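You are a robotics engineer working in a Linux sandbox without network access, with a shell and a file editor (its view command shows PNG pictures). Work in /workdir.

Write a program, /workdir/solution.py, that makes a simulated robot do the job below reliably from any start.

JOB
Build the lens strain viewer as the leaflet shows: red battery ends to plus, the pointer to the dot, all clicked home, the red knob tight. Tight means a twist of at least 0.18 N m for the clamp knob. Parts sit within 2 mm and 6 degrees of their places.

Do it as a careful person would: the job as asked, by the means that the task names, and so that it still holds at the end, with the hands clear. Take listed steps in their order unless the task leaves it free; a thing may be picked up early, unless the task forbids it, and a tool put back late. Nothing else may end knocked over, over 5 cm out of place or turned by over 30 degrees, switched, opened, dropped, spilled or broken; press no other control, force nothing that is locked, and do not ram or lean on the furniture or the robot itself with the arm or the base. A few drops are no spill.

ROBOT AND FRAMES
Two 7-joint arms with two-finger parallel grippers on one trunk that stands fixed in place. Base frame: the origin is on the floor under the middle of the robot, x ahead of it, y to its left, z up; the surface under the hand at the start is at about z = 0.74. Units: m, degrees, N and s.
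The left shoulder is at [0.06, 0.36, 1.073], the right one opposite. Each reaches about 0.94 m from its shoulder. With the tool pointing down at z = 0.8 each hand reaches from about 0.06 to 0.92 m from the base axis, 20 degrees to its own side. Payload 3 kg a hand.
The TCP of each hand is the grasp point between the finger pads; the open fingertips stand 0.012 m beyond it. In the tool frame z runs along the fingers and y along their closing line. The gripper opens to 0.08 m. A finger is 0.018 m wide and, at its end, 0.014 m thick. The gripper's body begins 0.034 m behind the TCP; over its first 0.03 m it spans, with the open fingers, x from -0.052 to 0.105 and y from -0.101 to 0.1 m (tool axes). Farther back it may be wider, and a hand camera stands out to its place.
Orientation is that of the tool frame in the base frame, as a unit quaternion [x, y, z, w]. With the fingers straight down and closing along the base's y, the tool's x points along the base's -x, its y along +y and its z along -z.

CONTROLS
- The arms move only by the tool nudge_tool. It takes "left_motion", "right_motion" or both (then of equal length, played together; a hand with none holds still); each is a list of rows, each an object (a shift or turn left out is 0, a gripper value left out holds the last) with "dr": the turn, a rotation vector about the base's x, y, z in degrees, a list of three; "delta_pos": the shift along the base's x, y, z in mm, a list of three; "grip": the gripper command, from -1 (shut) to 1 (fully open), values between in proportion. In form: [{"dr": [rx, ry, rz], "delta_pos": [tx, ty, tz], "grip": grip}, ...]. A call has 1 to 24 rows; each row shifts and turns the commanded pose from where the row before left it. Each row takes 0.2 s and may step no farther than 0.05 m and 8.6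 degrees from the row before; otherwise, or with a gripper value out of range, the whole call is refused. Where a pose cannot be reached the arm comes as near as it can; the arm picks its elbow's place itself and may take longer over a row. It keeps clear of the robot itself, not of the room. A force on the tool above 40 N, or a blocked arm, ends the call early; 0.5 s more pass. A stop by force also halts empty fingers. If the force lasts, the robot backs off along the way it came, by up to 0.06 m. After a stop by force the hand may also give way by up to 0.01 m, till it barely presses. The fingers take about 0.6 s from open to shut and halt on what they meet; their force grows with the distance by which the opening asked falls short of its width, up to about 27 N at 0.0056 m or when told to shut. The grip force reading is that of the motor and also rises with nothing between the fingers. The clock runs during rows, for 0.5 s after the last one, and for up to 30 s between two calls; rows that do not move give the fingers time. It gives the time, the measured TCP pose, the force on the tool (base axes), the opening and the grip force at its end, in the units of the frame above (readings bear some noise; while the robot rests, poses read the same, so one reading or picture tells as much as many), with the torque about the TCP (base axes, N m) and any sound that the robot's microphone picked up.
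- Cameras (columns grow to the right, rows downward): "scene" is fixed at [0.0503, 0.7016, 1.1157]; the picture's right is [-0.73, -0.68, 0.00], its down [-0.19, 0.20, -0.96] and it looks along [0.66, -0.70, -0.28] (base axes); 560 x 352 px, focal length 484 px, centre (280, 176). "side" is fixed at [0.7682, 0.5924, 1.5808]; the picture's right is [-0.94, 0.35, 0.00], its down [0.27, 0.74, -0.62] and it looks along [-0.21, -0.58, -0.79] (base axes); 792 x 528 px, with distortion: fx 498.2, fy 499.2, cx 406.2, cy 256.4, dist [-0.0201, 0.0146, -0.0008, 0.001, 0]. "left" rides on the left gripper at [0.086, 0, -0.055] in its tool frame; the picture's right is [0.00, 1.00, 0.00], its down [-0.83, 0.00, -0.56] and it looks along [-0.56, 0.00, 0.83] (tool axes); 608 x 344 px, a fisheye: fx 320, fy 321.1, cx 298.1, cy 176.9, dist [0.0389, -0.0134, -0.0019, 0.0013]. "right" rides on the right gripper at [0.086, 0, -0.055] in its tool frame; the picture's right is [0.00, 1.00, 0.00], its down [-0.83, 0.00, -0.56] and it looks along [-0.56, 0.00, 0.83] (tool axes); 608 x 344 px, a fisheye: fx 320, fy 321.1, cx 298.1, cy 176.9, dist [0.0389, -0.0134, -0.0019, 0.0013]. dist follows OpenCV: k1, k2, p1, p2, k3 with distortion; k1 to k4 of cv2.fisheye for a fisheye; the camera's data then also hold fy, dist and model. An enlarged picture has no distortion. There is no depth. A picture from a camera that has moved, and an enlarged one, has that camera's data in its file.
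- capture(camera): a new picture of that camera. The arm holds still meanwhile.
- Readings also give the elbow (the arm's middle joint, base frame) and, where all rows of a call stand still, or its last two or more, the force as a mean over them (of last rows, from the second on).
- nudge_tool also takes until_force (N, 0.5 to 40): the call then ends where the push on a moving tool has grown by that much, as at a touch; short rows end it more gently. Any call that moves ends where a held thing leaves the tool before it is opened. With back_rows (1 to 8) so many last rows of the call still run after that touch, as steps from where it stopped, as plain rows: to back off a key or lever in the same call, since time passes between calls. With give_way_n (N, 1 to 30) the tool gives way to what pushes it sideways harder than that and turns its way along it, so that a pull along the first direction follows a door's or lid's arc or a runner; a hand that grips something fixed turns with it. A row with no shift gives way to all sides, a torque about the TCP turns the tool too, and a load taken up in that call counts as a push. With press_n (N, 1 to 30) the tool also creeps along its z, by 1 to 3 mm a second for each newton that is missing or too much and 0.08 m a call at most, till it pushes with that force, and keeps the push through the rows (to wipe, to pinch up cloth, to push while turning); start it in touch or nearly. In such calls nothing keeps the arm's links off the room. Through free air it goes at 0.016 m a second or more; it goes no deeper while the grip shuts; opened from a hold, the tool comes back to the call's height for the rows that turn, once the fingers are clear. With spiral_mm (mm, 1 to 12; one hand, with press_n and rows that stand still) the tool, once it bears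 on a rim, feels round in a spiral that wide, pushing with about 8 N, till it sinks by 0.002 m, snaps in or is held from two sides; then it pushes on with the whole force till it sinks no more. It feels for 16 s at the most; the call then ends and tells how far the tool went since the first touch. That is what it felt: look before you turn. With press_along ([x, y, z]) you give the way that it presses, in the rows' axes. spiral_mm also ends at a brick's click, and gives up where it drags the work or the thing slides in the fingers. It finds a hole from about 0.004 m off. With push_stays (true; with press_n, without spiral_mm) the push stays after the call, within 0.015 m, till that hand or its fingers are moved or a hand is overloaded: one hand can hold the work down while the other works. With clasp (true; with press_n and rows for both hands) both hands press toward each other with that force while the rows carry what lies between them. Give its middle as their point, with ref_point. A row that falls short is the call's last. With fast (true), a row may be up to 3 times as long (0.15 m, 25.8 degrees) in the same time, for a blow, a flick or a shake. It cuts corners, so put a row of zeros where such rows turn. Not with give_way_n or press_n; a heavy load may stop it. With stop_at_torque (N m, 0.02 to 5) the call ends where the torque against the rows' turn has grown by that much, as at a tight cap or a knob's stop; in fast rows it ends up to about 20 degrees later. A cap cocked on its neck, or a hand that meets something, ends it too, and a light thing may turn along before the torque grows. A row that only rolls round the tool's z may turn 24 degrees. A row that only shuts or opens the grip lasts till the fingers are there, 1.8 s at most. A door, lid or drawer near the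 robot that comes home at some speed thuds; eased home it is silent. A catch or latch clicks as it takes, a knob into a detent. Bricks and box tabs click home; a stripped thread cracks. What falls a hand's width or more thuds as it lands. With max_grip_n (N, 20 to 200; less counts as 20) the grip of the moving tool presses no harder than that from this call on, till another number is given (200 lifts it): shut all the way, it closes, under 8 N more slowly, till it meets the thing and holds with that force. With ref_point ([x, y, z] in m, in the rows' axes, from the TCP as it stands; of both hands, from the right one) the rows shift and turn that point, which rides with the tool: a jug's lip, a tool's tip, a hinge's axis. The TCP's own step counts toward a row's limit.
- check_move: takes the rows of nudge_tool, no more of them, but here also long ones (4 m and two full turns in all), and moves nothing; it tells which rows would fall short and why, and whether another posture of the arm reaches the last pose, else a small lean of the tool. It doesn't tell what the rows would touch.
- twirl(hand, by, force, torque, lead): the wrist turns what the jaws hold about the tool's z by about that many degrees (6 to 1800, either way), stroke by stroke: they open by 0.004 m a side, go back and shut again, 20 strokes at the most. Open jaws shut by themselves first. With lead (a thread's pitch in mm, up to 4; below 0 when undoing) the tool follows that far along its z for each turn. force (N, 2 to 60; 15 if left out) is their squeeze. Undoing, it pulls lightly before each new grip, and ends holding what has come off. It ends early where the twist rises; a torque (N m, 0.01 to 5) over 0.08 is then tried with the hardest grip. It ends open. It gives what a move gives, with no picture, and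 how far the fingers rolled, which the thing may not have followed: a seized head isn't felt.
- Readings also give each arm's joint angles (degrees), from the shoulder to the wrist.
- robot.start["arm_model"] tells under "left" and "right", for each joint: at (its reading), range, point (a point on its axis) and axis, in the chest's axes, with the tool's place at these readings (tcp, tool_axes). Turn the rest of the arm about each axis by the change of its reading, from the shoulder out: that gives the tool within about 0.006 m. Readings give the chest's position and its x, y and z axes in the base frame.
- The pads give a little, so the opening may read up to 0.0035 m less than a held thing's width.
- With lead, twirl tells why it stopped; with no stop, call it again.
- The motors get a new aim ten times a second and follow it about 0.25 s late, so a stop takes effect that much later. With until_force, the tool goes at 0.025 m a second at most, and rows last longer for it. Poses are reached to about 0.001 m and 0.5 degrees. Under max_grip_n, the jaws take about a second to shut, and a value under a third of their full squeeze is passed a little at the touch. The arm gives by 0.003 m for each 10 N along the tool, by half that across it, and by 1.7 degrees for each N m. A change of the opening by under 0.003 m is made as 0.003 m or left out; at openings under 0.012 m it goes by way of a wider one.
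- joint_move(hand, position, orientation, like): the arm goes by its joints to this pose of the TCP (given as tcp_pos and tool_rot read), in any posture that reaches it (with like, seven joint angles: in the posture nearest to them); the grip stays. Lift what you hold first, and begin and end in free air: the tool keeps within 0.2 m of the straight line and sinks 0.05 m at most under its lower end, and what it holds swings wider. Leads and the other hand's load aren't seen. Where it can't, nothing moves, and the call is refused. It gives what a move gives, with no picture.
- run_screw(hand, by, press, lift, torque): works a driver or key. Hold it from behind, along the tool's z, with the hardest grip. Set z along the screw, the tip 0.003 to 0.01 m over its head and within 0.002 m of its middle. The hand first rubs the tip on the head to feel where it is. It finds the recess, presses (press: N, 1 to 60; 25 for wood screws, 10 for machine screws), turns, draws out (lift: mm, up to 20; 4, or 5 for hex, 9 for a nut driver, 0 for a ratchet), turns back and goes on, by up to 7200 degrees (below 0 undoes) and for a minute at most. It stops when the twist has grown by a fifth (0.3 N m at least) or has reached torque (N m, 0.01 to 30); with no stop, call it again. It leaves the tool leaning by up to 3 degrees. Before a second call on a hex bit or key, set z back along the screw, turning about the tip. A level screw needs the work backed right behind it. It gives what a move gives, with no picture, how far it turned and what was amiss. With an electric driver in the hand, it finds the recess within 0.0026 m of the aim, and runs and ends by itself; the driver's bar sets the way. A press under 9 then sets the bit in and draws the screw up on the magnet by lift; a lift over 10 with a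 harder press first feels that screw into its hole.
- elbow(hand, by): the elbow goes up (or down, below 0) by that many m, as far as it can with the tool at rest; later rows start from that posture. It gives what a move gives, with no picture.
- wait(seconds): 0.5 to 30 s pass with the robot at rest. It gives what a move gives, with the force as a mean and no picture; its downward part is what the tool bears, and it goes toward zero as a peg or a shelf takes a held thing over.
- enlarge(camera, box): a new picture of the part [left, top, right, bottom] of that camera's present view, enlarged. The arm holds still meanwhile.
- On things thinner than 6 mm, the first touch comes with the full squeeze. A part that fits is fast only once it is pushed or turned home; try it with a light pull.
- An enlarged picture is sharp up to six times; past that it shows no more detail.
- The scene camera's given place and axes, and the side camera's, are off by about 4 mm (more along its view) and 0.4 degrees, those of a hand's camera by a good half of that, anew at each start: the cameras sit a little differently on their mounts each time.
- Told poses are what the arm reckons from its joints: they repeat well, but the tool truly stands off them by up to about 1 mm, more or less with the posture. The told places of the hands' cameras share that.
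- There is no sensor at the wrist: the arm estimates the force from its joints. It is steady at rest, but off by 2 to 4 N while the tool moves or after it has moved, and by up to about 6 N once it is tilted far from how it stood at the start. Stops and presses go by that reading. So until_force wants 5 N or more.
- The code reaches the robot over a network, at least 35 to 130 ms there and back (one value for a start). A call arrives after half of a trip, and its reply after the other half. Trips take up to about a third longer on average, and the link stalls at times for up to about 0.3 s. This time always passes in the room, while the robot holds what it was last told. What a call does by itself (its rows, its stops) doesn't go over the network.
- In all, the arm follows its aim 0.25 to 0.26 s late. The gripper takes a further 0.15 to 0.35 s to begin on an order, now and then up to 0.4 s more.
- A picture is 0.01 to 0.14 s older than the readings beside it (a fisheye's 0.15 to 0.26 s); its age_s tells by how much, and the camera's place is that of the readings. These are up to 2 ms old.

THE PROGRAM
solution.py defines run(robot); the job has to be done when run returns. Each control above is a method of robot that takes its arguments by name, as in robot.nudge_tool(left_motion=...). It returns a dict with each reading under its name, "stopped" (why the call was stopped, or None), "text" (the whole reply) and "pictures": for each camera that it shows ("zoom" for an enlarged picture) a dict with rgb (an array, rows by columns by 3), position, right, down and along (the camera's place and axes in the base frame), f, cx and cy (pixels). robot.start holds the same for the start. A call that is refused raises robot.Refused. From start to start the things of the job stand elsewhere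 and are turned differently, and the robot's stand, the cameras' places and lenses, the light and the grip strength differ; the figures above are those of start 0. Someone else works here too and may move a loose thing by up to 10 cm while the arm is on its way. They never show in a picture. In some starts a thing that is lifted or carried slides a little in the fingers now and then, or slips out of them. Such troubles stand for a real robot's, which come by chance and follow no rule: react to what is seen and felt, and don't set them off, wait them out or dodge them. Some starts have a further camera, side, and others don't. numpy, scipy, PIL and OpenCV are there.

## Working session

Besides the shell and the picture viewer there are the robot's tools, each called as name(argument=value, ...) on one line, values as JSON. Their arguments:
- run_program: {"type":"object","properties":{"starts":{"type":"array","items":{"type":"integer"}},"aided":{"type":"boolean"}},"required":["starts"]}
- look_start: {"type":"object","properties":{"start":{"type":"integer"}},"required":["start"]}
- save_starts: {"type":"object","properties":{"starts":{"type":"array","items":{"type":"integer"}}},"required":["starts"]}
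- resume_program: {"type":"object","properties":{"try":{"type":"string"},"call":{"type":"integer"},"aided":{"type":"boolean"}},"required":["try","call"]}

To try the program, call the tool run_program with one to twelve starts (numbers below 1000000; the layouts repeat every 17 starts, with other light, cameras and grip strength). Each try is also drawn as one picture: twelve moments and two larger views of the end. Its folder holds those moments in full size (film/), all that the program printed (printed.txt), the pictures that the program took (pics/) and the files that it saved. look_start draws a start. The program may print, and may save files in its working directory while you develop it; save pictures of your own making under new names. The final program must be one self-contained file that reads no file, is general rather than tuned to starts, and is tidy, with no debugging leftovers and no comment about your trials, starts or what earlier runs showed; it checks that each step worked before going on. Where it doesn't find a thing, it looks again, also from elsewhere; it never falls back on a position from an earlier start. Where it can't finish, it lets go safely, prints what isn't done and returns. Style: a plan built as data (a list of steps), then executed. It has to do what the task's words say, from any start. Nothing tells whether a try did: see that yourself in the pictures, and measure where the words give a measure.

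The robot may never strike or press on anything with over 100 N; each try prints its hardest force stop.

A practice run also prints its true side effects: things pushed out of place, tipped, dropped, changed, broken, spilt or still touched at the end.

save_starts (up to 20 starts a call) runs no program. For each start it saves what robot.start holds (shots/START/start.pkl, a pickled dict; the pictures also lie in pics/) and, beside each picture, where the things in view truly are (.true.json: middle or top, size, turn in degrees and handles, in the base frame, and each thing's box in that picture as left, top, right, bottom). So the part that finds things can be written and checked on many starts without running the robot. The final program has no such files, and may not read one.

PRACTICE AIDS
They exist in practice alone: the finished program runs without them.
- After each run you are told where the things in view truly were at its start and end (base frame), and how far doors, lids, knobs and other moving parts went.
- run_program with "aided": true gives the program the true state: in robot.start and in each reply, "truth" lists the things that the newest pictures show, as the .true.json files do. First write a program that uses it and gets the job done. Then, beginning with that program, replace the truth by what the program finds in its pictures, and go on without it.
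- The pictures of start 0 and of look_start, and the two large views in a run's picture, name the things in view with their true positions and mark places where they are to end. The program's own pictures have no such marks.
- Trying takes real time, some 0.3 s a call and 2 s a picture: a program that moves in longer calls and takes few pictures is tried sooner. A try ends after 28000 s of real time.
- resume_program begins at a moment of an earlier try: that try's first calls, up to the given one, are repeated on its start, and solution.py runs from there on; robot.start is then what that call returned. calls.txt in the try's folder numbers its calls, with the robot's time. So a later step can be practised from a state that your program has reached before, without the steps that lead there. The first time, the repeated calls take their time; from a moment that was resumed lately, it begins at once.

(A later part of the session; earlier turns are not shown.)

```bash
cd /workdir; cat src/a_geom.py src/b_models.py src/c_hand.py
```

```text
"""Builds the lens strain viewer with two arms and their hand cameras.

Lengths are in mm and angles in degrees. A pose is a 4 x 4 matrix in the base frame.
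"""
from collections import namedtuple
from dataclasses import dataclass

import cv2
import numpy as np
from scipy.optimize import least_squares
from scipy.spatial.transform import Rotation

X, Y, Z = np.eye(3)


# ---------------------------------------------------------------- poses

def unit(v):
    v = np.asarray(v, float)
    return v / (np.linalg.norm(v, axis=-1, keepdims=True) + 1e-12)


def pose(place=(0, 0, 0), axes=None):
    T = np.eye(4)
    T[:3, 3] = place
    if axes is not None:
        T[:3, :3] = axes
    return T


def shift(x=0.0, y=0.0, z=0.0):
    return pose((x, y, z))


def turn(axis, degrees):
    return pose(axes=Rotation.from_rotvec(unit(axis) * np.radians(degrees)).as_matrix())


def twist(v):
    """The pose for a shift v[:3] and a rotation vector v[3:6] in degrees."""
    return pose(v[:3], Rotation.from_rotvec(v[3:6], degrees=True).as_matrix())


def untwist(T):
    return np.r_[T[:3, 3], Rotation.from_matrix(T[:3, :3]).as_rotvec(degrees=True)]


def inverse(T):
    return pose(-T[:3, :3].T @ T[:3, 3], T[:3, :3].T)


def apply(T, points):
    return np.asarray(points, float) @ T[:3, :3].T + T[:3, 3]


def frame(place, z, x=X):
    """The pose with the given z axis whose x axis lies nearest to x."""
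    z = unit(z)
    x = np.asarray(x, float) - z * (z @ x)
    x = unit(x if np.linalg.norm(x) > 1e-6 else np.cross(z, Y if abs(z[1]) < 0.9 else X))
    return pose(place, np.c_[x, np.cross(z, x), z])


def angle(a, b):
    return np.degrees(np.arccos(np.clip(unit(a) @ unit(b), -1, 1)))


def heading(v):
    return np.degrees(np.arctan2(v[1], v[0]))


def wrap(degrees, period=360):
    return (degrees + period / 2) % period - period / 2


def apart(A, B):
    """The distance and the angle between two poses."""
    d = untwist(inverse(A) @ B)
    return np.linalg.norm(d[:3]), np.linalg.norm(d[3:])


def blend(A, B, share):
    """The pose that share of the way from A to B."""
    axes = twist(untwist(inverse(A) @ B) * share)[:3, :3]
    return pose(A[:3, 3] + share * (B[:3, 3] - A[:3, 3]), A[:3, :3] @ axes)


# ---------------------------------------------------------------- shapes

class Solid:
    """A profile of (radius, z) points swept round an axis, or round a rectangle with the half sides `core`.

    The profile runs from the underside outward and up. `lines` numbers the points whose rings show
    as edges from any side; other rings count only where they bound the outline.
    """
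    RIM = 16.0

    def __init__(self, profile, core=(0, 0), at=None, lines=(), outline=True, colour=None):
        self.profile, self.core = np.array(profile, float), np.array(core, float)
        self.at = np.eye(4) if at is None else at
        self.lines, self.outline, self.colour = lines, outline, colour
        self.back = inverse(self.at)
        self.grid = max(0.2, np.ptp(self.profile, axis=0).max() / 300)
        filled = self.profile.copy()
        filled[filled[:, 0] == 0, 0] = -self.core.min() - self.RIM - 1
        self.low = np.array([-self.core.min() - 1, filled[:, 1].min() - self.RIM])
        self.high = filled.max(0) + self.RIM
        inside = np.zeros(np.ceil((self.high - self.low) / self.grid).astype(int)[::-1] + 1, np.uint8)
        cv2.fillPoly(inside, [np.round((filled - self.low) / self.grid).astype(np.int32)], 1)
        depth = cv2.distanceTransform(inside, cv2.DIST_L2, cv2.DIST_MASK_PRECISE)
        away = cv2.distanceTransform(1 - inside, cv2.DIST_L2, cv2.DIST_MASK_PRECISE)
        self.table = (away - np.maximum(depth - 1, 0)) * self.grid

    def distance(self, points):
        p = apply(self.back, points)
        u, v = np.abs(p[..., 0]) - self.core[0], np.abs(p[..., 1]) - self.core[1]
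        r = np.hypot(np.maximum(u, 0), np.maximum(v, 0)) + np.minimum(np.maximum(u, v), 0)
        r0, z0 = np.minimum(r, self.high[0]), np.clip(p[..., 2], self.low[1], self.high[1])
        near = self.table[((z0 - self.low[1]) / self.grid + 0.5).astype(int),
                          ((r0 - self.low[0]) / self.grid + 0.5).astype(int)]
        return near + np.hypot(r - r0, p[..., 2] - z0)

    def ring(self, r, z, step):
        """Points round the solid at a profile point, with their outward directions."""
        count = 4 * max(1, int(round(np.pi * r / 2 / step)))
        a = (np.arange(count) + 0.5) * 2 * np.pi / count
        out = np.c_[np.cos(a), np.sin(a)]
        base, outs = [np.sign(out) * self.core], [out]
        for k in (0, 1):
            n = int(round(2 * self.core[k] / step))
            along = ((np.arange(n) + 0.5) / max(n, 1) * 2 - 1) * self.core[k]
            for side in (-1, 1):
                base.append(np.outer(along, np.eye(2)[k]) + side * self.core[1 - k] * np.eye(2)[1 - k])
                outs.append(np.tile(side * np.eye(2)[1 - k], (n, 1)))
        out = np.concatenate(outs)
        return np.c_[np.concatenate(base) + r * out, np.full(len(out), z)], np.c_[out, np.zeros(len(out))]

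    def surface(self, step):
        points = [self.profile[-1:]]
        for a, b in zip(self.profile[:-1], self.profile[1:]):
            points.append(np.linspace(a, b, int(np.ceil(np.linalg.norm(b - a) / step)), endpoint=False))
        return apply(self.at, np.concatenate([self.ring(r, z, step)[0] for r, z in np.concatenate(points)]))

    def pieces(self):
        """Point sets whose convex hulls together cover the solid."""
        rising = [(a, b) for a, b in zip(self.profile[:-1], self.profile[1:]) if b[1] - a[1] > 0.5]
        a = (np.arange(20) + 0.5) * np.pi / 10
        out = np.c_[np.cos(a), np.sin(a)]
        rings = [[np.c_[np.sign(out) * self.core + r * out, np.full(20, z)] for r, z in ends] for ends in rising]
        return [apply(self.at, np.concatenate(pair)) for pair in rings]

    def edges(self, eye, step):
        """Points and directions of the edges that would show to an eye if nothing were in the way."""
        eye = apply(self.back, eye)
        run = np.diff(self.profile, axis=0)
        normal = unit(np.c_[run[:, 1], -run[:, 0]])
        points, ways = [np.zeros((0, 3))], [np.zeros((0, 3))]
        for k, (r, z) in enumerate(self.profile[1:-1], 1):
            convex = run[k - 1, 0] * run[k, 1] > run[k - 1, 1] * run[k, 0]
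            if k not in self.lines and not (convex and self.outline):
                continue
            p, out = self.ring(r, z, step)
            front = [((eye - p) * (n[0] * out + n[1] * Z)).sum(1) > 0 for n in normal[k - 1:k + 1]]
            keep = front[0] | front[1] if k in self.lines else front[0] != front[1]
            points.append(p[keep])
            ways.append(np.cross(Z, out[keep]))
        corners = {(a * self.core[0], b * self.core[1]) for a in (-1, 1) for b in (-1, 1)}
        for (r, z), d, n in zip(self.profile, run, normal):
            count = int(np.linalg.norm(d) / step + 0.3)
            if n[0] < 0.2 or count == 0 or not self.outline:
                continue
            for corner in map(np.array, corners):
                e = eye[:2] - corner
                cosine = (r - n[1] * (eye[2] - z) / n[0]) / (np.linalg.norm(e) + 1e-9)
                for side in (-1, 1) if abs(cosine) < 1 else ():
                    a = np.arctan2(e[1], e[0]) + side * np.arccos(cosine)
                    out = np.array([np.cos(a), np.sin(a)])
                    if (out * corner >= 0).all():
                        way = np.r_[d[0] * out, d[1]]
                        points.append(np.r_[corner + r * out, z] + np.outer((np.arange(count) + 0.5) / count, way))
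                        ways.append(np.tile(unit(way), (count, 1)))
        return apply(self.at, np.concatenate(points)), np.concatenate(ways) @ self.at[:3, :3].T


def block(half_x, half_y, low, high, at=None, round_by=0.2, **more):
    return Solid([(0, low), (round_by, low), (round_by, high), (0, high)],
                 (half_x - round_by, half_y - round_by), at, **more)


class Shape:
    """Solids, less the hollows `cuts`, with the closed outlines `marks` drawn on them."""

    def __init__(self, solids, cuts=(), marks=(), step=1.5):
        self.solids, self.cuts, self.step = solids, cuts, step
        self.points = np.concatenate([s.surface(2 * step) for s in solids])
        self.middle = (self.points.min(0) + self.points.max(0)) / 2
        self.reach = np.linalg.norm(self.points - self.middle, axis=1).max()
        self.pieces = [(s.colour, piece) for s in solids for piece in s.pieces()]
        points, ways = [np.zeros((0, 3))], [np.zeros((0, 3))]
        for corners in marks:
            for a, b in zip(corners, np.roll(corners, -1, 0)):
                count = max(1, int(np.linalg.norm(b - a) / min(step, 1.5)))
                points.append(a + np.outer((np.arange(count) + 0.5) / count, b - a))
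                ways.append(np.tile(unit(b - a), (count, 1)))
        self.marks = np.concatenate(points), np.concatenate(ways)

    def distance(self, points):
        d = np.min([s.distance(points) for s in self.solids], 0)
        for cut in self.cuts:
            d = np.maximum(d, -cut.distance(points))
        return d

    def edges(self, eye):
        found = [s.edges(eye, self.step) for s in self.solids] + [self.marks]
        return np.concatenate([f[0] for f in found]), np.concatenate([f[1] for f in found])


def clearance(points, bodies, limit=50.0):
    """How far each point is from the nearest of the (shape, pose) bodies, up to the limit."""
    d = np.full(points.shape[:-1], float(limit))
    for shape, T in bodies:
        near = ((points - apply(T, shape.middle)) ** 2).sum(-1) < (shape.reach + limit) ** 2
        if near.any():
            d[near] = np.minimum(d[near], shape.distance(apply(inverse(T), points[near])))
    return d


def in_sight(points, eye, bodies, margin=-0.25):
    """Which points no body hides from the eye."""
    steps = np.r_[0.6, 1.2, 2, 3, 4.5, np.arange(6, 36, 2.0), np.arange(36, 180, 5.0)]
    steps = steps[steps < np.linalg.norm(eye - points, axis=1).min(initial=999) - 40]
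    rays = points[:, None] + steps[:, None] * unit(eye - points)[:, None]
    return clearance(rays, bodies, 5).min(1, initial=5) > margin


def mark(corners, x, y, z):
    return np.c_[np.array(corners, float), np.zeros(len(corners))] + (x, y, z)


def bar(half_x, half_y):
    return [(-half_x, -half_y), (half_x, -half_y), (half_x, half_y), (-half_x, half_y)]


def cross(arm, half):
    quarter = np.array([(arm, -half), (arm, half), (half, half)])
    return np.concatenate([quarter @ turn(Z, a)[:2, :2].T for a in (0, 90, 180, 270)])


def disc(radius):
    a = np.linspace(0, 2 * np.pi, 16, endpoint=False)
    return radius * np.c_[np.cos(a), np.sin(a)]



# ---------------------------------------------------------------- what stands on the table

TABLE_HEIGHT = 740.0


def housing_shape():
    """The housing, with its origin in the middle of the top face."""
    body = Solid([(0, -38), (7, -38), (8.4, -34.7), (8.4, -1.3), (7.1, 0), (0, 0)], (60.6, 81.6), colour="white")
    socket = Solid([(0, 0), (19.1, 0), (19.1, 6.7), (18.1, 7.7), (0, 7.7)], at=shift(31), lines=(1,), colour="dark")
    shaft = block(2.3, 3, 0, 10, shift(31, -66), outline=False)
    clips = [block(10.3, half, -23, top, shift(-37, y), outline=False, colour="dark")
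             for y, half, top in ((0, 3, -5), (-47.5, 3, -9), (-9.5, 3, -9), (9.5, 3, -9), (47.5, 3, -9))]
    marks = [mark(disc(2), 14, -66, 0), mark(bar(6.15, 6.15), 31, 68, -1.3), mark(bar(24.9, 54.2), -37, 0, -1.3)]
    for x, z in ((-3, 0), (-19.5, -22.9), (-54.5, -22.9)):
        marks += [mark(cross(4.5, 0.8), x, y, z) for y in (-45.15, 12.2)]
        marks += [mark(bar(0.8, 3.5), x, y, z) for y in (45.15, -12.2)]
    cuts = [block(25.2, 54.5, -23, 20, shift(-37)), block(6.4, 6.4, -20, 20, shift(31, 68))]
    return Shape([body, socket, shaft, *clips], cuts, marks, step=2.5)


def board_shape(fixtures):
    """A parts board, with its origin in the middle of the top face."""
    return Shape([block(125, 125, -12, 0)] + [block(dx, dy, 0, top, shift(x, y)) for x, y, dx, dy, top in fixtures], step=4)


HOUSING = housing_shape()
CRADLES = [(-92.2 + x, y, dx, 2.9, top) for y in (-13.8, 24.1, 61.2, 99.1)
           for x, dx, top in ((-9.2, 1.8, 12.6), (0, 9, 4.4), (9.2, 1.8, 12.6))]
LEFT_BOARD = board_shape([(70, -80, 16, 16, 18), (76, 4.5, 26.5, 4, 7), (76, 89.2, 16, 4, 7), *CRADLES])
RIGHT_BOARD = board_shape([(-85, 85, 10, 14, 8), (74.7, 82.5, 2.4, 2.4, 8)])
LEAFLET = Shape([block(3, 214, -3, 300, shift(2) @ turn(Y, 27), colour="print"),
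                 block(60, 205, 0, 130, shift(134), colour="print")], step=8)


# ---------------------------------------------------------------- the parts, with z up as they sit when built in

def lathe(colour, *profile, **more):
    return Solid(profile, colour=colour, **more)


BATTERY = Shape([lathe("blue", (0, -25), (6.5, -25), (7, -24.5), (7, 10.5), (0, 10.5), lines=(3,)),
                 lathe("red", (0, 10.5), (7, 10.5), (7, 23.3), (6.5, 23.8), (0, 23.8)),
                 lathe(None, (0, 23.8), (2.3, 23.8), (2.3, 25), (0, 25), outline=False)], step=1)
COVER = Shape([block(59, 28, 3.3, 6.3, round_by=2.5, colour="dark"),
               Solid([(0, 0), (0.3, 0), (1.8, 1.5), (1.8, 3.3), (0, 3.3)], (52.7, 23.1), colour="dark"),
               block(18, 4, 6.3, 17.8, round_by=1, colour="dark")], step=2)
DIMMER = Shape([lathe("dark", (0, 0), (11.2, 0), (12, 0.8), (12, 15), (11, 16), (0, 16))], step=1)
LAMP = Shape([lathe("green", (0, 0), (12.5, 0), (13, 0.5), (13, 11.9), (11.7, 13.2), (0, 13.2)),
              lathe("yellow", (0, 13.2), (7, 13.2), (6.2, 14.5), (0, 14.5), lines=(1,))], step=1)
PINS = Shape([lathe(None, (0, -7.8), (0.6, -7.8), (1.4, -6.3), (1.4, 0), (0, 0), at=shift(y=y)) for y in (-6, 6)], step=0.6)
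CUP = Shape([lathe("white", (0, 24), (19.7, 24), (19.7, 1.2), (20.9, 0), (23, 0), (23, 26.6), (21.6, 28), (0, 28))], step=1.3)
TEAL = Shape([lathe("teal", (0, 7.5), (18, 7.5), (19, 9), (23.6, 9), (23.6, 1), (24.6, 0), (27.5, 0), (27.5, 13),
                    (19, 13), (19, 10.6), (0, 10.6), lines=(2, 9))], step=1.5)
COLUMN = Shape([block(6, 6, 0, 15.7, colour="white"), block(8, 8, 15.7, 90.3, colour="white"),
                block(12, 12, 90.3, 96.2, colour="white"), block(5, 5, 96.2, 119, colour="white"),
                lathe(None, (0, 119), (2.85, 119), (2.85, 134), (1.9, 135), (0, 135))], step=1.5)
ARM = Shape([lathe("dark", (21.5, 5), (21.5, 0), (28, 0), (28, 10), (21.5, 10), (21.5, 5), at=shift(68)),
             block(13.7, 12.6, 0, 24, round_by=4.5, colour="dark"),
             block(17, 13, 0, 10, shift(27), colour="dark")],
            [block(5.3, 5.3, -5, 30)], [mark(bar(5.3, 5.3), 0, 0, 24)], step=2)
CLAMP = Shape([lathe("red", (3.3, 5), (3.3, 0), (8.8, 0), (8.8, 5.1), (14, 5.1), (14, 15.2), (3.3, 15.2), (3.3, 5),
                     lines=(1, 6))], step=1)
YELLOW = Shape([lathe("yellow", (0, 2.8), (17.9, 2.8), (17.9, 0), (19.5, 0), (21.1, 1.6), (21.1, 8), (26, 8), (26, 19),
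                      (19, 19), (17.9, 17.9), (17.9, 6), (0, 6))], step=1.5)
EYEPIECE = Shape([lathe("dark", (0, 11), (13.9, 11), (13.9, 0), (16.3, 0), (17.4, 1.1), (17.4, 7), (21, 7), (21, 18.6),
                        (24, 28), (21, 28), (17, 18.8), (14, 18.8), (14, 16), (0, 16), lines=(1, 12))], step=1.3)


# ---------------------------------------------------------------- the hand, in its tool frame

LENS = frame((86, 0, -55), (-0.5624, 0, 0.8269), Y)
FINGER = Shape([block(9, 7.25, -6, 12, shift(y=7.25), round_by=1),
                block(10, 4, -11, 11, shift(0, 16, -14) @ turn(X, 30)),
                block(11, 7.5, -35, -22, shift(y=18.5))])
PALM = Shape([block(20, 104, -158, -34, round_by=5),
              block(13, 18, -82, -43, shift(-40)),
              block(13, 15, -25, 1, LENS @ turn(Z, 90)),
              block(32, 6, -6, 6, shift(52, 0, -82) @ turn(Y, -22)),
              Solid([(0, -290), (46, -290), (46, -105), (0, -105)])], step=4)


def fingers(tool, gap):
    return [(FINGER, tool @ turn(Z, a) @ shift(y=gap / 2)) for a in (0, 180)]


def finger_points(gap):
    return np.concatenate([apply(T, shape.points) for shape, T in fingers(np.eye(4), gap)])


def upright(place, yaw=0.0, pitch=0.0):
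    """A tool pose with the fingers down, leaning back toward the camera's side by pitch."""
    return shift(*place) @ turn(Z, yaw) @ turn(Y, 180 + pitch)


def looking_at(point, distance, yaw, pitch):
    """The tool pose that puts a point on the camera's axis."""
    return upright(point - apply(upright((0, 0, 0), yaw, pitch) @ LENS, (0, 0, distance)), yaw, pitch)
```

```bash
cd /workdir; cat src/d_vision.py src/e_kinds.py
```

```text
# ---------------------------------------------------------------- pictures

class View:
    """An enlarged picture, which has no distortion, with the pose of its camera."""

    def __init__(self, picture):
        u, _, vt = np.linalg.svd(np.c_[picture["right"], picture["down"], picture["along"]])
        self.T = pose(np.array(picture["position"]) * 1000, u @ vt)
        self.rgb = np.asarray(picture["rgb"])
        self.f, self.centre = picture["f"], np.array([picture["cx"], picture["cy"]]) - 0.5
        self.blurred, self.maps = {}, None
        self.tool, self.hand, self.cast = None, [], None

    @property
    def eye(self):
        return self.T[:3, 3]

    def project(self, points):
        p = (np.asarray(points, float) - self.eye) @ self.T[:3, :3]
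        return self.centre + self.f * p[..., :2] / np.maximum(p[..., 2:], 1.0)

    def rays(self, pixels):
        p = (np.asarray(pixels, float) - self.centre) / self.f
        return unit(np.concatenate([p, np.ones_like(p[..., :1])], -1) @ self.T[:3, :3].T)

    def on_level(self, pixels, z):
        ray = self.rays(pixels)
        return self.eye + ray * (z - self.eye[2]) / np.minimum(ray[..., 2:], -0.05)

    def scale(self, points):
        """Pixels per mm at these points."""
        return self.f / np.maximum((np.asarray(points, float) - self.eye) @ self.T[:3, 2], 1.0)

    def holds(self, pixels, margin=3):
        return ((pixels > margin) & (pixels < np.array(self.rgb.shape[1::-1]) - 1 - margin)).all(-1)

    def sample(self, pixels, blur=1.0):
        """Log colours at a two-dimensional array of pixels."""
        level = max(0, int(round(2 * np.log2(blur / 0.7))))
        if level not in self.blurred:
            smooth = cv2.GaussianBlur(self.rgb.astype(np.float32), (0, 0), 0.7 * 2 ** (level / 2))
            self.blurred[level] = np.log(smooth + 25)
        pixels = pixels.astype(np.float32)
        return cv2.remap(self.blurred[level], pixels[..., 0], pixels[..., 1], cv2.INTER_LINEAR,
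                         borderMode=cv2.BORDER_REPLICATE)

    def colours(self):
        if self.maps is None:
            self.maps = colour_maps(self.rgb, self.cast)
            hidden = cv2.dilate(self.cover(self.hand), np.ones((21, 21), np.uint8))
            self.maps["seen"] = 1 - hidden.astype(np.float32)
        return self.maps

    def cover(self, bodies, colours=None):
        """The pixels on which the bodies, or their pieces of these colours, fall."""
        mask = np.zeros(self.rgb.shape[:2], np.uint8)
        for shape, T in bodies:
            for colour, piece in shape.pieces:
                points = apply(T, piece)
                points = points[(points - self.eye) @ self.T[:3, 2] > 10]
                if len(points) and (colours is None or colour in colours):
                    cv2.fillConvexPoly(mask, cv2.convexHull(self.project(points).round().astype(np.int32)), 1)
        return mask

    def read(self, picture, points):
        """A map's values where a two-dimensional array of points falls; 0 outside the picture."""
        pixels = self.project(points).astype(np.float32)
        return cv2.remap(picture, pixels[..., 0], pixels[..., 1], cv2.INTER_LINEAR)


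def ramp(value, none, full):
    return np.clip((value - none) / (full - none), 0, 1)


def tints(rgb):
    """Red over green, blue over green and brightness, as logarithms."""
    r, g, b = cv2.split(np.log(cv2.GaussianBlur(rgb.astype(np.float32), (0, 0), 1) + 4))
    return r - g, b - g, (r + g + b) / 3


def table_tint(rgb):
    """How a camera renders the green table, from a picture that shows much of it."""
    tint = np.stack(tints(rgb)[:2], -1).reshape(-1, 2)
    tint = tint[(tint[:, 0] < 0.07) & (tint[:, 1] < 0.02) & (tint.sum(1) < -0.08)]
    for reach in (0.15, 0.06, 0.03):
        tint = tint[np.linalg.norm(tint - np.median(tint, 0), axis=1) < reach]
    return np.median(tint, 0)


def colour_maps(rgb, cast):
    """For each colour of the job, how well each pixel agrees with it, from 0 to 1."""
    red, blue, light = tints(rgb)
    red, blue = red - cast[0], blue - cast[1]
    glare = ramp(light, 5.35, 5.45)
    table = ramp(np.hypot(red - 0.01, blue + 0.01), 0.11, 0.06) * (1 - glare)
    wood = ramp(red - blue, 0.26, 0.36) * ramp(np.abs(red + 0.7 * blue - 0.13), 0.2, 0.12) * ramp(blue, -0.65, -0.5)
    sums = [cv2.GaussianBlur(cv2.resize(m, None, fx=0.125, fy=0.125, interpolation=cv2.INTER_AREA), (0, 0), 9)
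            for m in (table * light + wood * (light - 0.25), table + wood)]
    ground = (sums[0] + 0.05 * (sums[0].sum() + 5) / (sums[1].sum() + 1)) / (sums[1] + 0.05)
    light = light - cv2.resize(ground, light.shape[::-1])
    grey = ramp(red, -0.12, -0.04) * ramp(blue, 0.36, 0.26) * ramp(red + blue, 0, 0.08)
    grey = (1 - table) * ramp(red - blue, 0.36, 0.26) * np.maximum(grey, glare)
    black = ramp(light + 0.3 * table, -0.35, -0.65) * ramp(np.hypot(red - 0.2, blue + 0.05), 0.42, 0.32)
    pale = np.maximum(ramp(light - 2.5 * (blue - red + 0.1), -0.15, 0.1), glare)
    return {"table": table * (1 - black), "wood": wood * ramp(light, -0.5, -0.2), "grey": grey,
            "white": grey * pale, "dark": np.maximum(black, grey * (1 - pale)),
            "blue": ramp(blue, 0.25, 0.4) * ramp(blue - red, 0.2, 0.4),
            "red": ramp(red, 0.5, 0.7) * ramp(red + blue, 0.1, 0.35),
            "yellow": ramp(red + blue, -0.12, -0.25) * ramp(red, -0.02, 0.08) * ramp(blue, -0.25, -0.35),
            "green": ramp(red + blue, -0.15, -0.3) * ramp(red, 0.08, -0.02) * ramp(blue - 0.15 * red, -0.1, -0.18),
            "teal": ramp(red, -0.1, -0.25) * ramp(blue - 0.15 * red, -0.18, -0.1) * ramp(blue + 0.2 * red, 0.3, 0.2)}


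def visible_edges(view, shape, T, others=()):
    """The points and directions, in the shape's frame, of the edges that the view should show."""
    points, ways = shape.edges(apply(inverse(T), view.eye))
    world = apply(T, points)
    keep = view.holds(view.project(world))
    keep[keep] = in_sight(world[keep], view.eye, [(shape, T), *others])
    if view.hand:
        keep[keep] = in_sight(world[keep], view.eye, view.hand, 0.5)
    return points[keep], ways[keep]


def match_edges(view, T, points, ways, width):
    """Seeks each edge point within `width` mm across its edge.

    Gives the pixels found, the unit directions across the edges and a weight for each, 0 where none shows.
    """
    if len(points) == 0:
        return np.zeros((0, 2)), np.zeros((0, 2)), np.zeros(0)
    world = apply(T, points)
    pixels, scale = view.project(world), view.scale(world)
    along = unit(view.project(apply(T, points + 0.1 * ways)) - pixels)
    across = along[:, ::-1] * (1, -1)
    pitch = max(0.5, width * np.median(scale) / 10)
    count = int(np.ceil(max(width * np.median(scale), 1.5) / pitch)) + 2
    offsets = np.arange(-count, count + 1) * pitch
    line = pixels[:, None] + offsets[:, None] * across[:, None]
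    spread = np.maximum(0.3 * scale, 1)[:, None, None] * along[:, None]
    colours = sum(view.sample(line + k * spread, 0.7 * pitch) for k in (-1, 0, 1)) / 3
    slope = np.linalg.norm(colours[:, 2:] - colours[:, :-2], axis=2) / (2 * pitch) * max(1.5, pitch)
    before, middle, after = slope[:, :-2], slope[:, 1:-1], slope[:, 2:]
    peaks = np.where((middle >= before) & (middle > after), middle, 0)
    best = (np.sqrt(peaks) * np.exp(-0.5 * (offsets[2:-2] / offsets[-3]) ** 2)).argmax(1)
    a, b, c, strength = (m[np.arange(len(best)), best] for m in (before, middle, after, peaks))
    offset = offsets[2:-2][best] + pitch * np.clip(0.5 * (a - c) / np.minimum(a - 2 * b + c, -1e-6), -0.5, 0.5)
    return pixels + offset[:, None] * across, across, np.clip((strength - 0.02) / 0.06, 0, 1)


Match = namedtuple("Match", "T share surplus")  # the share of the expected edges found; their length less the missing


def fit(shape, start, views, widths=(3, 1.5, 0.8, 0.4), leeway=(20, 20, 20, 30, 30, 30), axes=None, others=(),
        riding=None):
    """Moves a shape from `start` onto its edges in the views.

    `leeway` tells how far the pose may be off, along and about `axes` (else the base's). With `riding`,
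    one pose for each view, the shape's pose is meant relative to these.
    """
    axes = np.eye(3) if axes is None else axes[:3, :3]
    riding = riding or [np.eye(4)] * len(views)
    stiffness = 1 / np.array(leeway, float) ** 2
    state, share = np.zeros(6), 0.0

    def placed(v):
        return pose(start[:3, 3] + axes @ v[:3], twist(np.r_[0, 0, 0, axes @ v[3:]])[:3, :3] @ start[:3, :3])

    for width in widths:
        T = placed(state)
        edges = [visible_edges(view, shape, base @ T, others) for view, base in zip(views, riding)]
        if sum(len(points) for points, _ in edges) < 12:
            return Match(T, 0.0, 0.0)
        for _ in range(2):
            T = placed(state)
            found = [match_edges(view, base @ T, *e, width) for view, base, e in zip(views, riding, edges)]
            weight = np.concatenate([f[2] for f in found])

            def misses(v):
                parts = []
                for view, base, (points, _), (pixels, across, _) in zip(views, riding, edges, found):
                    world = apply(base @ placed(v), points)
                    parts.append(((view.project(world) - pixels) * across).sum(1) / view.scale(world))
                return np.concatenate(parts)

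            miss = misses(state)
            slopes = np.stack([(misses(state + 0.01 * e) - miss) / 0.01 for e in np.eye(6)], 1)
            step = np.zeros(6)
            for spread in (0.6, 0.4, 0.25, 0.25):
                w = weight / (1 + ((miss + slopes @ step) / (spread * width)) ** 2) ** 2 / max(width, 0.7) ** 2
                step = -np.linalg.solve(slopes.T @ (slopes * w[:, None]) + np.diag(stiffness),
                                        slopes.T @ (w * miss) + stiffness * state)
            state = state + step
            share = np.mean(np.minimum(2 * weight, 1) * (np.abs(miss + slopes @ step) < max(0.25, 0.35 * width)))
    return Match(placed(state), share, (2 * share - 1) * len(miss) * shape.step)



# ---------------------------------------------------------------- what is known of each part beforehand

def facings(count):
    """Poses whose z axes cover the sphere, the upright ones first, each with a level y axis."""
    k = np.arange(count) + 0.5
    tilts, yaws = np.degrees(np.arccos(1 - 2 * k / count)), 137.508 * k
    return [np.eye(4), turn(Y, 180)] + [turn(Z, yaw) @ turn(Y, tilt) for yaw, tilt in zip(yaws, tilts)]


def lying(period, leans, step=8):
    """Poses of a flat or long thing, at any heading."""
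    return [turn(Z, yaw) @ lean for lean in leans for yaw in np.arange(0, period, step)]


Grip = namedtuple("Grip", "T width lean cost final")  # the tool in the part's frame; `final` grips may build it in


def grips_across(width, holds, spins, ahead=0, final=0, points=((0, 0),)):
    """Grips that close across the part's z axis.

    `holds` lists, best first, a height on the part and where along the pads that height comes to lie.
    The tool leans about its closing line by any angle, counted from `ahead`.
    """
    return [Grip(shift(*point, height) @ turn(Z, spin) @ turn(Y, 180 + ahead + lean) @ shift(z=-depth), width, lean,
                 rank + 3 * far, rank < final and not far)
            for rank, (height, depth) in enumerate(holds) for far, point in enumerate(points)
            for spin in spins for lean in range(-180, 180, 6)]


@dataclass
class Kind:
    name: str
    shape: Shape
    poses: list            # how it may lie, for the search in the pictures
    grips: list
    round: bool = True     # whether its outline is the same all round its z axis
    period: float = 0      # the turn about z after which it fits its seat again; 0 for any
    hollows: tuple = ()    # (x, z, radius) of openings, through which anything may show

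    @property
    def colours(self):
        return {solid.colour for solid in self.shape.solids} - {None}


ANY_WAY, ALL_ROUND = facings(150), range(0, 360, 15)
FLAT = [np.eye(4), turn(X, 20), turn(X, -20), turn(Y, 12), turn(Y, -12), turn(X, 180)]
KINDS = {kind.name: kind for kind in (
    Kind("battery", BATTERY, lying(180, [turn(Y, tilt) for tilt in (90, 72, 108, 55, 125)]) + [np.eye(4)],
         grips_across(14, [(0, 7.5), (4, 7.5), (-4, 7.5), (10, 7.5), (-10, 7.5), (18, 7.5), (-18, 7.5)], ALL_ROUND, 90, 3)),
    Kind("cover", COVER, lying(180, FLAT, 6), grips_across(8, [(13.5, 6)], (0, 180), final=1), False, 180),
    Kind("dimmer knob", DIMMER, ANY_WAY, grips_across(24, [(9, 6), (11, 8), (7, 9)], ALL_ROUND, final=2), period=360),
    Kind("lamp", LAMP, ANY_WAY, grips_across(26, [(8, 6), (9, 8), (5, 8)], ALL_ROUND, final=2), period=180),
    Kind("diffuser cup", CUP, ANY_WAY, grips_across(46, [(16, 6), (20, 8), (10, 8)], ALL_ROUND, final=2)),
    Kind("teal ring", TEAL, ANY_WAY, grips_across(55, [(8, 6), (9, 8), (4, 8)], ALL_ROUND, final=2),
         hollows=((0, 13, 20), (0, 0, 21))),
    Kind("column", COLUMN, lying(360, [turn(Y, 88)], 5), grips_across(10, [(105, 6)], range(0, 360, 90), final=1), False, 90),
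    Kind("filter arm", ARM, lying(360, FLAT[:3] + FLAT[5:]), grips_across(25, [(17, 6)], (0, 180), final=1), False, 360,
         ((68, 0, 22), (68, 10, 22))),
    Kind("clamp knob", CLAMP, ANY_WAY, grips_across(28, [(10, 6), (11, 8), (7, 8)], ALL_ROUND, final=2)),
    Kind("yellow ring", YELLOW, ANY_WAY, grips_across(52, [(15.5, 6), (15, 8), (11, 8)], ALL_ROUND, final=2),
         hollows=((0, 19, 18), (0, 0, 18))),
    Kind("eyepiece", EYEPIECE, ANY_WAY, grips_across(48, [(27.5, 3), (27, 8), (20, 8)], ALL_ROUND, final=2),
         hollows=((0, 19, 15), (0, 0, 14))))}
```

```bash
cd /workdir; cat src/f_find.py src/g_arm.py
```

```text
# ---------------------------------------------------------------- finding things in pictures

def grid(xs, ys, zs):
    return np.stack(np.meshgrid(xs, ys, zs, indexing="ij"), -1).reshape(-1, 3)


def outline(half_x, half_y, z, count=6):
    """Points on a level rectangle."""
    points = grid(np.linspace(-half_x, half_x, count), np.linspace(-half_y, half_y, count), [z])
    return points[(np.abs(points[:, :2]) > (half_x - 1, half_y - 1)).any(1)]


def sweep(views, probes, around, spans, turned):
    """Seeks the level pose near `around` at which the probes, (colour, sign, points), agree best with the views."""
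    def agreement(places, yaw):
        total = 0
        for colour, sign, points in probes:
            points = places[:, None] + apply(turn(Z, yaw), points)
            hits = sum(view.read((2 * view.colours()[colour] - 1) * view.colours()["seen"], points) for view in views)
            seen = sum(view.read(view.colours()["seen"], points) for view in views)
            total = total + sign * (hits / (seen + 0.2)).mean(1)
        return total / len(probes)

    place, yaw = around[:3, 3], heading(around[:3, 0])
    for spans, turned, step, turn_step in ((spans, turned, 10, 6), ((9, 9), 6, 2, 1.5)):
        places = place + grid(*(np.arange(-span, span + 1, step) for span in spans), [0])
        yaws = yaw + np.arange(-turned, turned + 0.1, turn_step)
        scores = np.array([agreement(places, each) for each in yaws])
        k, j = np.unravel_index(scores.argmax(), scores.shape)
        place, yaw = places[j], yaws[k]
    return shift(*place) @ turn(Z, yaw), scores.max()


def likeness(view, kind, bodies, site=None):
    """A map that is 1 on the part's colours, -1 on the ground, and 0 where known bodies leave the matter open."""
    maps = view.colours()
    own = np.max([maps[colour] for colour in kind.colours], 0)
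    ground = np.max([maps[colour] for colour in {"table", "wood", "white"} - kind.colours], 0)
    blind = view.cover(bodies, kind.colours | {"print"})
    if site is not None:
        around = site + np.r_[outline(kind.shape.reach / 2, kind.shape.reach / 2, 0, 3), np.zeros((1, 3))]
        standing = [body for body in bodies if body[0] not in (LEFT_BOARD, RIGHT_BOARD)]
        blind |= view.cover([body for body in standing if not in_sight(around, view.eye, [body], -2).all()])
    seen = maps["seen"] * (1 - cv2.dilate(blind, np.ones((5, 5), np.uint8)))
    return (own - ground) * seen, seen


def sites(views, kind, bodies, area, count=4):
    """The places within a polygon of the table where most of the part's colour lies."""
    low, step = area.min(0) - 20, 3
    xs, ys = (np.arange(a, b, step) for a, b in zip(low, area.max(0) + 20))
    ground = grid(xs, ys, [TABLE_HEIGHT + 20]).reshape(len(xs), len(ys), 3)
    own, seen = 0, 0
    for view in views:
        like, open_to_view = likeness(view, kind, bodies)
        own, seen = own + view.read(np.maximum(like, 0), ground), seen + view.read(open_to_view, ground)
    inside = cv2.fillConvexPoly(np.zeros(own.shape, np.uint8), ((area - low) / step)[:, ::-1].astype(np.int32), 1)
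    own = (own / (seen + 0.5)) ** 2 * cv2.dilate(inside, np.ones((7, 7), np.uint8))
    spread = kind.shape.reach / 2 / step
    density = cv2.GaussianBlur(own, (0, 0), spread) - 0.7 * cv2.GaussianBlur(own, (0, 0), 2 * spread)
    peaks = (density == cv2.dilate(density, np.ones((7, 7), np.uint8))) & (density > 0.01)
    return ground[peaks][np.argsort(-density[peaks])[:count]]


class Window:
    """A view's likeness map round a site, redrawn on a plane that faces the camera, to try outlines on."""

    def __init__(self, view, kind, bodies, site, leeway):
        self.kind, self.eye, self.plane = kind, view.eye, frame(site, site - view.eye)
        self.pitch = kind.shape.reach / 22
        self.half, self.slack = 30, int(np.ceil(1.5 * leeway / self.pitch))
        ticks = np.arange(-self.half - self.slack, self.half + self.slack + 1) * self.pitch
        points = apply(self.plane, grid(ticks, ticks, [0])).reshape(len(ticks), len(ticks), 3).swapaxes(0, 1)
        like, seen = likeness(view, kind, bodies, site)
        blur = max(0.4 * self.pitch * view.scale(site), 0.5)
        self.like = view.read(cv2.GaussianBlur(like, (0, 0), blur), points)
        self.weight = view.read(seen, points)[self.slack:-self.slack, self.slack:-self.slack].mean()

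    def draw(self, canvas, points, value):
        p, eye = apply(inverse(self.plane), points), apply(inverse(self.plane), self.eye)
        pixels = p[:, :2] * eye[2] / (eye[2] - p[:, 2:]) / self.pitch + self.half
        cv2.fillConvexPoly(canvas, cv2.convexHull((pixels * 8).astype(np.int32)), value, cv2.LINE_8, 3)

    def scores(self, T, shifts):
        """How well the part's outline at the pose fits, for each shift of that pose."""
        body = np.zeros((2 * self.half + 1,) * 2, np.float32)
        for colour, piece in self.kind.shape.pieces:
            if colour:
                self.draw(body, apply(T, piece), 1)
        body = cv2.blur(body, (2, 2), anchor=(0, 0)) * cv2.blur(body, (2, 2))
        template = 2 * body - cv2.dilate(body, np.ones((7, 7), np.uint8))
        for x, z, radius in self.kind.hollows:
            middle = apply(T, (x, 0, z))
            if ((self.eye - middle) @ T[:3, 2] > 0) == (z > 0):
                self.draw(template, apply(T, mark(disc(radius), x, 0, z)), 0)
        match = cv2.matchTemplate(self.like, template, cv2.TM_CCORR) / np.abs(template).sum()
        at = (shifts @ self.plane[:3, :2] / self.pitch + self.slack).astype(np.float32)
        return cv2.remap(match, at[None, :, 0], at[None, :, 1], cv2.INTER_LINEAR)[0]


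def outlines_at(site, views, kind, bodies, leeway=14):
    """The poses near a site at which the part's outline fits the views, best first, with their scores."""
    windows = [Window(view, kind, bodies, site, leeway) for view in views if view.holds(view.project(site))]
    windows = sorted((w for w in windows if w.weight > 0.3), key=lambda w: -w.weight)[:4]
    if not windows:
        return []
    weight = max(sum(w.weight for w in windows), 1.2)

    def best(axes, shifts):
        T = shift(*site) @ axes @ shift(*-kind.shape.middle)
        lowest = min(apply(T, piece)[:, 2].min() for _, piece in kind.shape.pieces) + shifts[:, 2]
        scores = sum(w.scores(T, shifts) for w in windows) / weight - 0.03 * np.maximum(TABLE_HEIGHT - 1 - lowest, 0)
        return scores.max(), axes, shifts[scores.argmax()]

    ticks = np.arange(-leeway, leeway + 1, 2.0)
    everywhere = grid(ticks, ticks, ticks)
    found = sorted((best(axes, everywhere) for axes in kind.poses), key=lambda f: -f[0])
    chosen = []
    for score, axes, by in found:
        alike = [angle(axes[:3, 2], other[:3, 2]) if kind.round else apart(axes, other)[1] for _, other, _ in chosen]
        if min(alike, default=180) > 30 and score > found[0][0] - 0.12 and len(chosen) < 4:
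            chosen.append((score, axes, by))
    near, refined = grid(*[np.arange(-3, 3.1, 0.75)] * 3), []
    for _, axes, by in chosen:
        turns = grid((-6, 0, 6), (-6, 0, 6), [0] if kind.round else (-3, 0, 3))
        score, axes, by = max((best(axes @ twist(np.r_[0, 0, 0, v]), by + near) for v in turns), key=lambda f: f[0])
        refined.append((shift(*site + by) @ axes @ shift(*-kind.shape.middle), score))
    return sorted(refined, key=lambda f: -f[1])


def stripe(views, T, z, bodies):
    """The heading and the contrast of the brightest radial stripe on a face of the dimmer knob; None if not in sight."""
    headings = np.arange(0, 360, 2.0)
    spokes = np.stack([apply(turn(Z, a), grid(np.arange(3, 9.5), [0], [z])) for a in headings])
    middle, out = apply(T, (0, 0, z)), T[:3, 2] * (1 if z else -1)
    views = [view for view in views if angle(view.eye - middle, out) < 75 and view.holds(view.project(middle), 20)
             and in_sight(middle[None] + out, view.eye, bodies + view.hand)[0]]
    if not views:
        return None
    light = np.mean([view.sample(view.project(apply(T, spokes))).mean(2) for view in views], 0)
    light = np.quantile(light - np.median(light, 0), 0.3, axis=1)
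    weights = np.maximum(light - 0.5 * light.max(), 0) * (np.abs(wrap(headings - headings[light.argmax()])) < 30)
    return np.degrees(np.angle(weights @ np.exp(1j * np.radians(headings)))), light.max()


def paintwork(views, kind, T, bodies):
    """From -1 to 1, how well the colours on the part agree with the end of it that the pose has on top."""
    if kind.shape is DIMMER:
        faces = [(sign, stripe(views, T, z, bodies)) for sign, z in ((1, 16), (-1, 0))]
        return np.clip(sum(sign * (2 * ramp(face[1], 0.08, 0.2) - 1) for sign, face in faces if face), -1, 1)
    votes = [0.0]
    for solid in kind.shape.solids[:2] if len(kind.colours) > 1 else ():
        other, = kind.colours - {solid.colour}
        points = apply(T, solid.surface(2))
        for view in views:
            shown = points[in_sight(points, view.eye, [(kind.shape, T), *bodies, *view.hand], -0.1)]
            if len(shown) > 8:
                votes.append(view.read(view.colours()[solid.colour] - 3 * view.colours()[other], shown[None]).mean())
    return np.clip(np.mean(votes), -1, 1)


def settle(views, kind, starts, bodies, widths=(2.5, 1.5, 0.8, 0.5)):
    """Fits the part from each start, also end over end where it is round, and keeps the best."""
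    over = shift(*kind.shape.middle) @ turn(Y, 180) @ shift(*-kind.shape.middle)
    starts = list(starts) + [T @ over for T in starts if kind.round]
    matches = [fit(kind.shape, T, views, widths, (6, 6, 6, 10, 10, 10), others=bodies) for T in starts]
    most = max(abs(match.surplus) for match in matches) + 1e-6
    best = max(matches, key=lambda m: m.surplus / most + 0.4 * paintwork(views, kind, m.T, bodies))
    pointer = stripe(views, best.T, 16, bodies) if kind.shape is DIMMER else None
    return best._replace(T=best.T @ turn(Z, pointer[0])) if pointer else best


def seek(views, kind, bodies, places):
    """The best fit of the part at any of the places, or None."""
    rated = []
    for site in places:
        outlines = outlines_at(site, views, kind, bodies)
        if outlines and outlines[0][1] > 0.25:
            match = settle(views, kind, [T for T, _ in outlines], bodies)
            rated.append((outlines[0][1] + match.share, match))
            if rated[-1][0] > 1.45:
                break
    score, match = max(rated, key=lambda r: r[0], default=(0, None))
    return match if score > 0.9 else None


HOUSING_PROBES = [("white", 1, outline(61, 80, 0)), ("white", -1, outline(86, 107, -38))]
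BOARD_PROBES = [("wood", 1, outline(116, 116, 0, 8)), ("wood", -1, outline(137, 137, -12, 8))]
LEAFLET_PROBES = [("grey", 1, apply(turn(Y, 27), grid([0], np.linspace(-200, 200, 11), (8, 40)))),
                  ("table", 1, grid([-12], np.linspace(-200, 200, 11), [0])),
                  ("grey", 1, apply(turn(Y, 27), grid([0], (-203, 203), (8, 25, 45)))),
                  ("table", 1, grid((-5, 5), (-222, 222), [0]))]


def find_housing(views):
    T, score = sweep(views, HOUSING_PROBES, shift(600, 0, TABLE_HEIGHT + 38), (220, 220), 90)
    matches = [fit(HOUSING, T @ turn(Z, a), views, (5, 3, 1.5, 0.8), (9, 9, 4, 1, 1, 5)) for a in (0, 180)]
    best = max(matches, key=lambda match: match.share)
    return best.T if score > 0.4 and best.share > 0.4 else None


def find_board(views, shape, around):
    T, score = sweep(views, BOARD_PROBES, around, (130, 130), 42)
    return fit(shape, T, views, (3, 1.5, 0.8), (9, 9, 0.1, 0.01, 0.01, 5)).T if score > 0.4 else None


def find_leaflet(views, around):
    T, score = sweep(views, LEAFLET_PROBES, around, (120, 220), 36)
    return T if score > 0.3 else None


def table_outline(views):
    """The convex outline of as much of the green table as the views show."""
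    corners = []
    for view in views:
        green = cv2.erode(np.uint8(view.colours()["table"] * view.colours()["seen"] > 0.7), np.ones((9, 9), np.uint8))
        patches, _ = cv2.findContours(green, cv2.RETR_EXTERNAL, cv2.CHAIN_APPROX_SIMPLE)
        corners += [view.on_level(p[:, 0], TABLE_HEIGHT)[:, :2] for p in patches if cv2.contourArea(p) > 8000]
    return cv2.convexHull(np.concatenate(corners).astype(np.float32))[:, 0]

# ---------------------------------------------------------------- an arm

class Trouble(Exception):
    """A move or a step did not go as planned."""


class Chain:
    """The joints of one arm. Its postures keep the elbow at its highest."""
    FREE = [0, 1, 3, 4, 5, 6]

    def __init__(self, model, chest):
        self.at = np.array(model["at"])
        self.low, self.high = np.array(model["range"]).T
        self.low[3], self.low[5] = 22, 6
        self.points = apply(chest, np.array(model["point"]) * 1000)
        self.axes = unit(model["axis"]) @ chest[:3, :3].T
        x, _, z = model["tool_axes"]
        self.tool = chest @ frame(np.array(model["tcp"]) * 1000, z, np.array(x))

    def forward(self, joints):
        """The tool's pose, and a point on the axis and the axis of each joint."""
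        turns = Rotation.from_rotvec(self.axes * np.radians(joints - self.at)[:, None]).as_matrix()
        T, points, axes = np.eye(4), np.empty((7, 3)), np.empty((7, 3))
        for k, (p, R) in enumerate(zip(self.points, turns)):
            points[k], axes[k] = T[:3, :3] @ p + T[:3, 3], T[:3, :3] @ self.axes[k]
            T = T @ pose(p - R @ p, R)
        return T @ self.tool, points, axes

    def solve(self, goal, near=None):
        """The joint angles for a tool pose, or None where it lies too close to a joint's limit."""
        if near is None:
            joints = np.array([0, 20, 0, 105, 0, 60, 0.0])
            for k, own, wanted in ((0, X, goal[:3, 3] - self.points[0]), (6, None, goal[:3, 1])):
                own = self.forward(joints)[0][:3, 1] if own is None else own
                joints[k] = wrap(heading(wanted) - heading(own)) * np.sign(self.axes[k, 2])
        else:
            joints = near.copy()
        for _ in range(40):
            T, points, axes = self.forward(joints)
            miss = np.r_[(goal[:3, 3] - T[:3, 3]) / 300, cv2.Rodrigues(goal[:3, :3] @ T[:3, :3].T)[0].ravel()]
            if np.abs(miss).max() < 0.003:
                if near is None:
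                    middle = (self.low + self.high) / 2
                    joints = wrap(joints - middle) + middle
                return joints if self.slack(joints) > 6 else None
            J = np.c_[np.cross(axes, T[:3, 3] - points) / 300, axes][self.FREE].T
            step = np.degrees(J.T @ np.linalg.solve(J @ J.T + 1e-3 * np.eye(6), miss))
            joints[self.FREE] += step * min(1, 20 / np.abs(step).max())
        return None

    def slack(self, joints):
        return np.minimum(joints - self.low, self.high - joints).min()

    def links(self, joints):
        """Centres and radii of balls that cover the forearm and the wrist."""
        tool, points, axes = self.forward(joints)
        forearm = np.linspace(points[3], points[4], 6)
        wrist = [points[5] + 55 * axes[5], points[5] - 55 * axes[5], apply(tool, (0, 0, -210))]
        return np.r_[forearm, wrist], np.r_[np.full(6, 68), 58, 58, 58]


class Arm:
    """One arm with its gripper and camera. `aim` follows the pose that the arm was last told to hold."""

    def __init__(self, link, side):
        self.link, self.side = link, side
        self.out = 1 if side == "left" else -1
        start = link.robot.start
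        chest = pose(np.array(start["chest position"]) * 1000, np.array(start["chest axes"]).T)
        self.chain = Chain(start["arm_model"][side], chest)
        self.lens = start["pictures"][side]
        self.mount = np.eye(4)
        self.aim = self.tool
        self.load = None

    def reading(self, name):
        return np.array(self.link.reading[f"{self.side}_{name}"], float)

    @property
    def tool(self):
        return pose(self.reading("tcp_pos") * 1000, Rotation.from_quat(self.reading("tool_rot")).as_matrix())

    @property
    def gap(self):
        return float(self.reading("finger_gap")) * 1000

    def nudge(self, rows, **options):
        """Plays rows; gives the reason of an early end, or None."""
        for first in range(0, len(rows), 24):
            self.link.call("nudge_tool", **{f"{self.side}_motion": rows[first:first + 24]}, **options)
            if self.link.reading["stopped"]:
                self.aim = self.tool
                return self.link.reading["stopped"]
        return None

    def rows_through(self, poses, step):
        rows, here = [], self.aim
        for goal in poses:
            move = np.r_[goal[:3, 3] - here[:3, 3], untwist(goal @ inverse(here))[3:]]
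            count = int(np.ceil(max(np.linalg.norm(move[:3]) / step, np.linalg.norm(move[3:]) / 8, 1e-6)))
            rows += [{"delta_pos": list(move[:3] / count), "dr": list(move[3:] / count)}] * count
            here = goal
        return rows

    def follow(self, poses, step=40, **options):
        """Moves through the poses; gives the reason of an early end, or None."""
        rows = self.rows_through(poses, step)
        self.aim = poses[-1]
        return self.nudge(rows, **options)

    def move(self, poses, step=40):
        """Moves through free air and makes sure of the arrival."""
        for _ in range(3):
            stop = self.follow(poses, step)
            if stop:
                raise Trouble(f"the {self.side} arm was stopped: {stop}")
            distance, turned = apart(self.tool, poses[-1])
            if distance < 2.5 and turned < 1.5:
                return
            self.aim, poses = self.tool, poses[-1:]
            if distance > 25 or turned > 8:
                break
        raise Trouble(f"the {self.side} arm fell short of its pose")

    def slide(self, by, step=10, **options):
        return self.follow([shift(*by) @ self.aim], step, **options)

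    def trim(self, goal, within=0.3, free=None, tries=5):
        """Works off what the arm misses of a pose close by, but for a miss along `free`."""
        for attempt in range(tries):
            miss = goal[:3, 3] - self.tool[:3, 3]
            spin = untwist(goal @ inverse(self.tool))[3:]
            across = miss if free is None else miss - free * (miss @ free)
            if np.linalg.norm(across) < within and np.linalg.norm(miss) < 1.2 and np.linalg.norm(spin) < 0.5:
                return
            gain = 1.0 if attempt == 0 and np.linalg.norm(miss) > 1.5 else 0.7
            axes = twist(np.r_[0, 0, 0, gain * spin])[:3, :3] @ self.aim[:3, :3]
            self.follow([pose(self.aim[:3, 3] + gain * miss, axes)], 5)

    def rest(self, rows=2):
        self.nudge([{"delta_pos": [0, 0, 0]}] * rows)

    def open_to(self, gap):
        self.nudge([{"grip": float(np.clip(gap / 40 - 1, -1, 1))}])

    def look(self, point, radius):
        """An enlarged picture of what lies within the radius of a point."""
        lens = self.lens
        p = apply(inverse(self.tool @ LENS @ self.mount), point)
        off = np.arctan2(np.hypot(p[0], p[1]), p[2])
        bent = off * (1 + sum(k * off ** (2 * i + 2) for i, k in enumerate(lens["dist"])))
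        middle = np.array([lens["cx"], lens["cy"]]) + lens["f"] * bent * unit(p[:2])
        size = np.array(lens["rgb"].shape[1::-1], float)
        middle = np.clip(middle, 12, size - 12)
        half = np.minimum(max(45, lens["f"] * np.arctan(radius / np.linalg.norm(p))), np.minimum(middle, size - middle))
        box = [float(v) for v in np.r_[middle - half, middle + half].round(2)]
        picture = self.link.robot.enlarge(camera=self.side, box=box)["pictures"]["zoom"]
        view = View(picture)
        view.tool = pose(self.tool[:3, 3], (view.T @ inverse(LENS))[:3, :3])
        view.T = view.tool @ LENS @ self.mount
        view.hand = fingers(view.tool, self.gap)
        return view


class Link:
    """The robot and its newest readings."""

    def __init__(self, robot):
        self.robot, self.reading = robot, robot.start

    def call(self, name, **arguments):
        self.reading = getattr(self.robot, name)(**arguments)
        return self.reading
```

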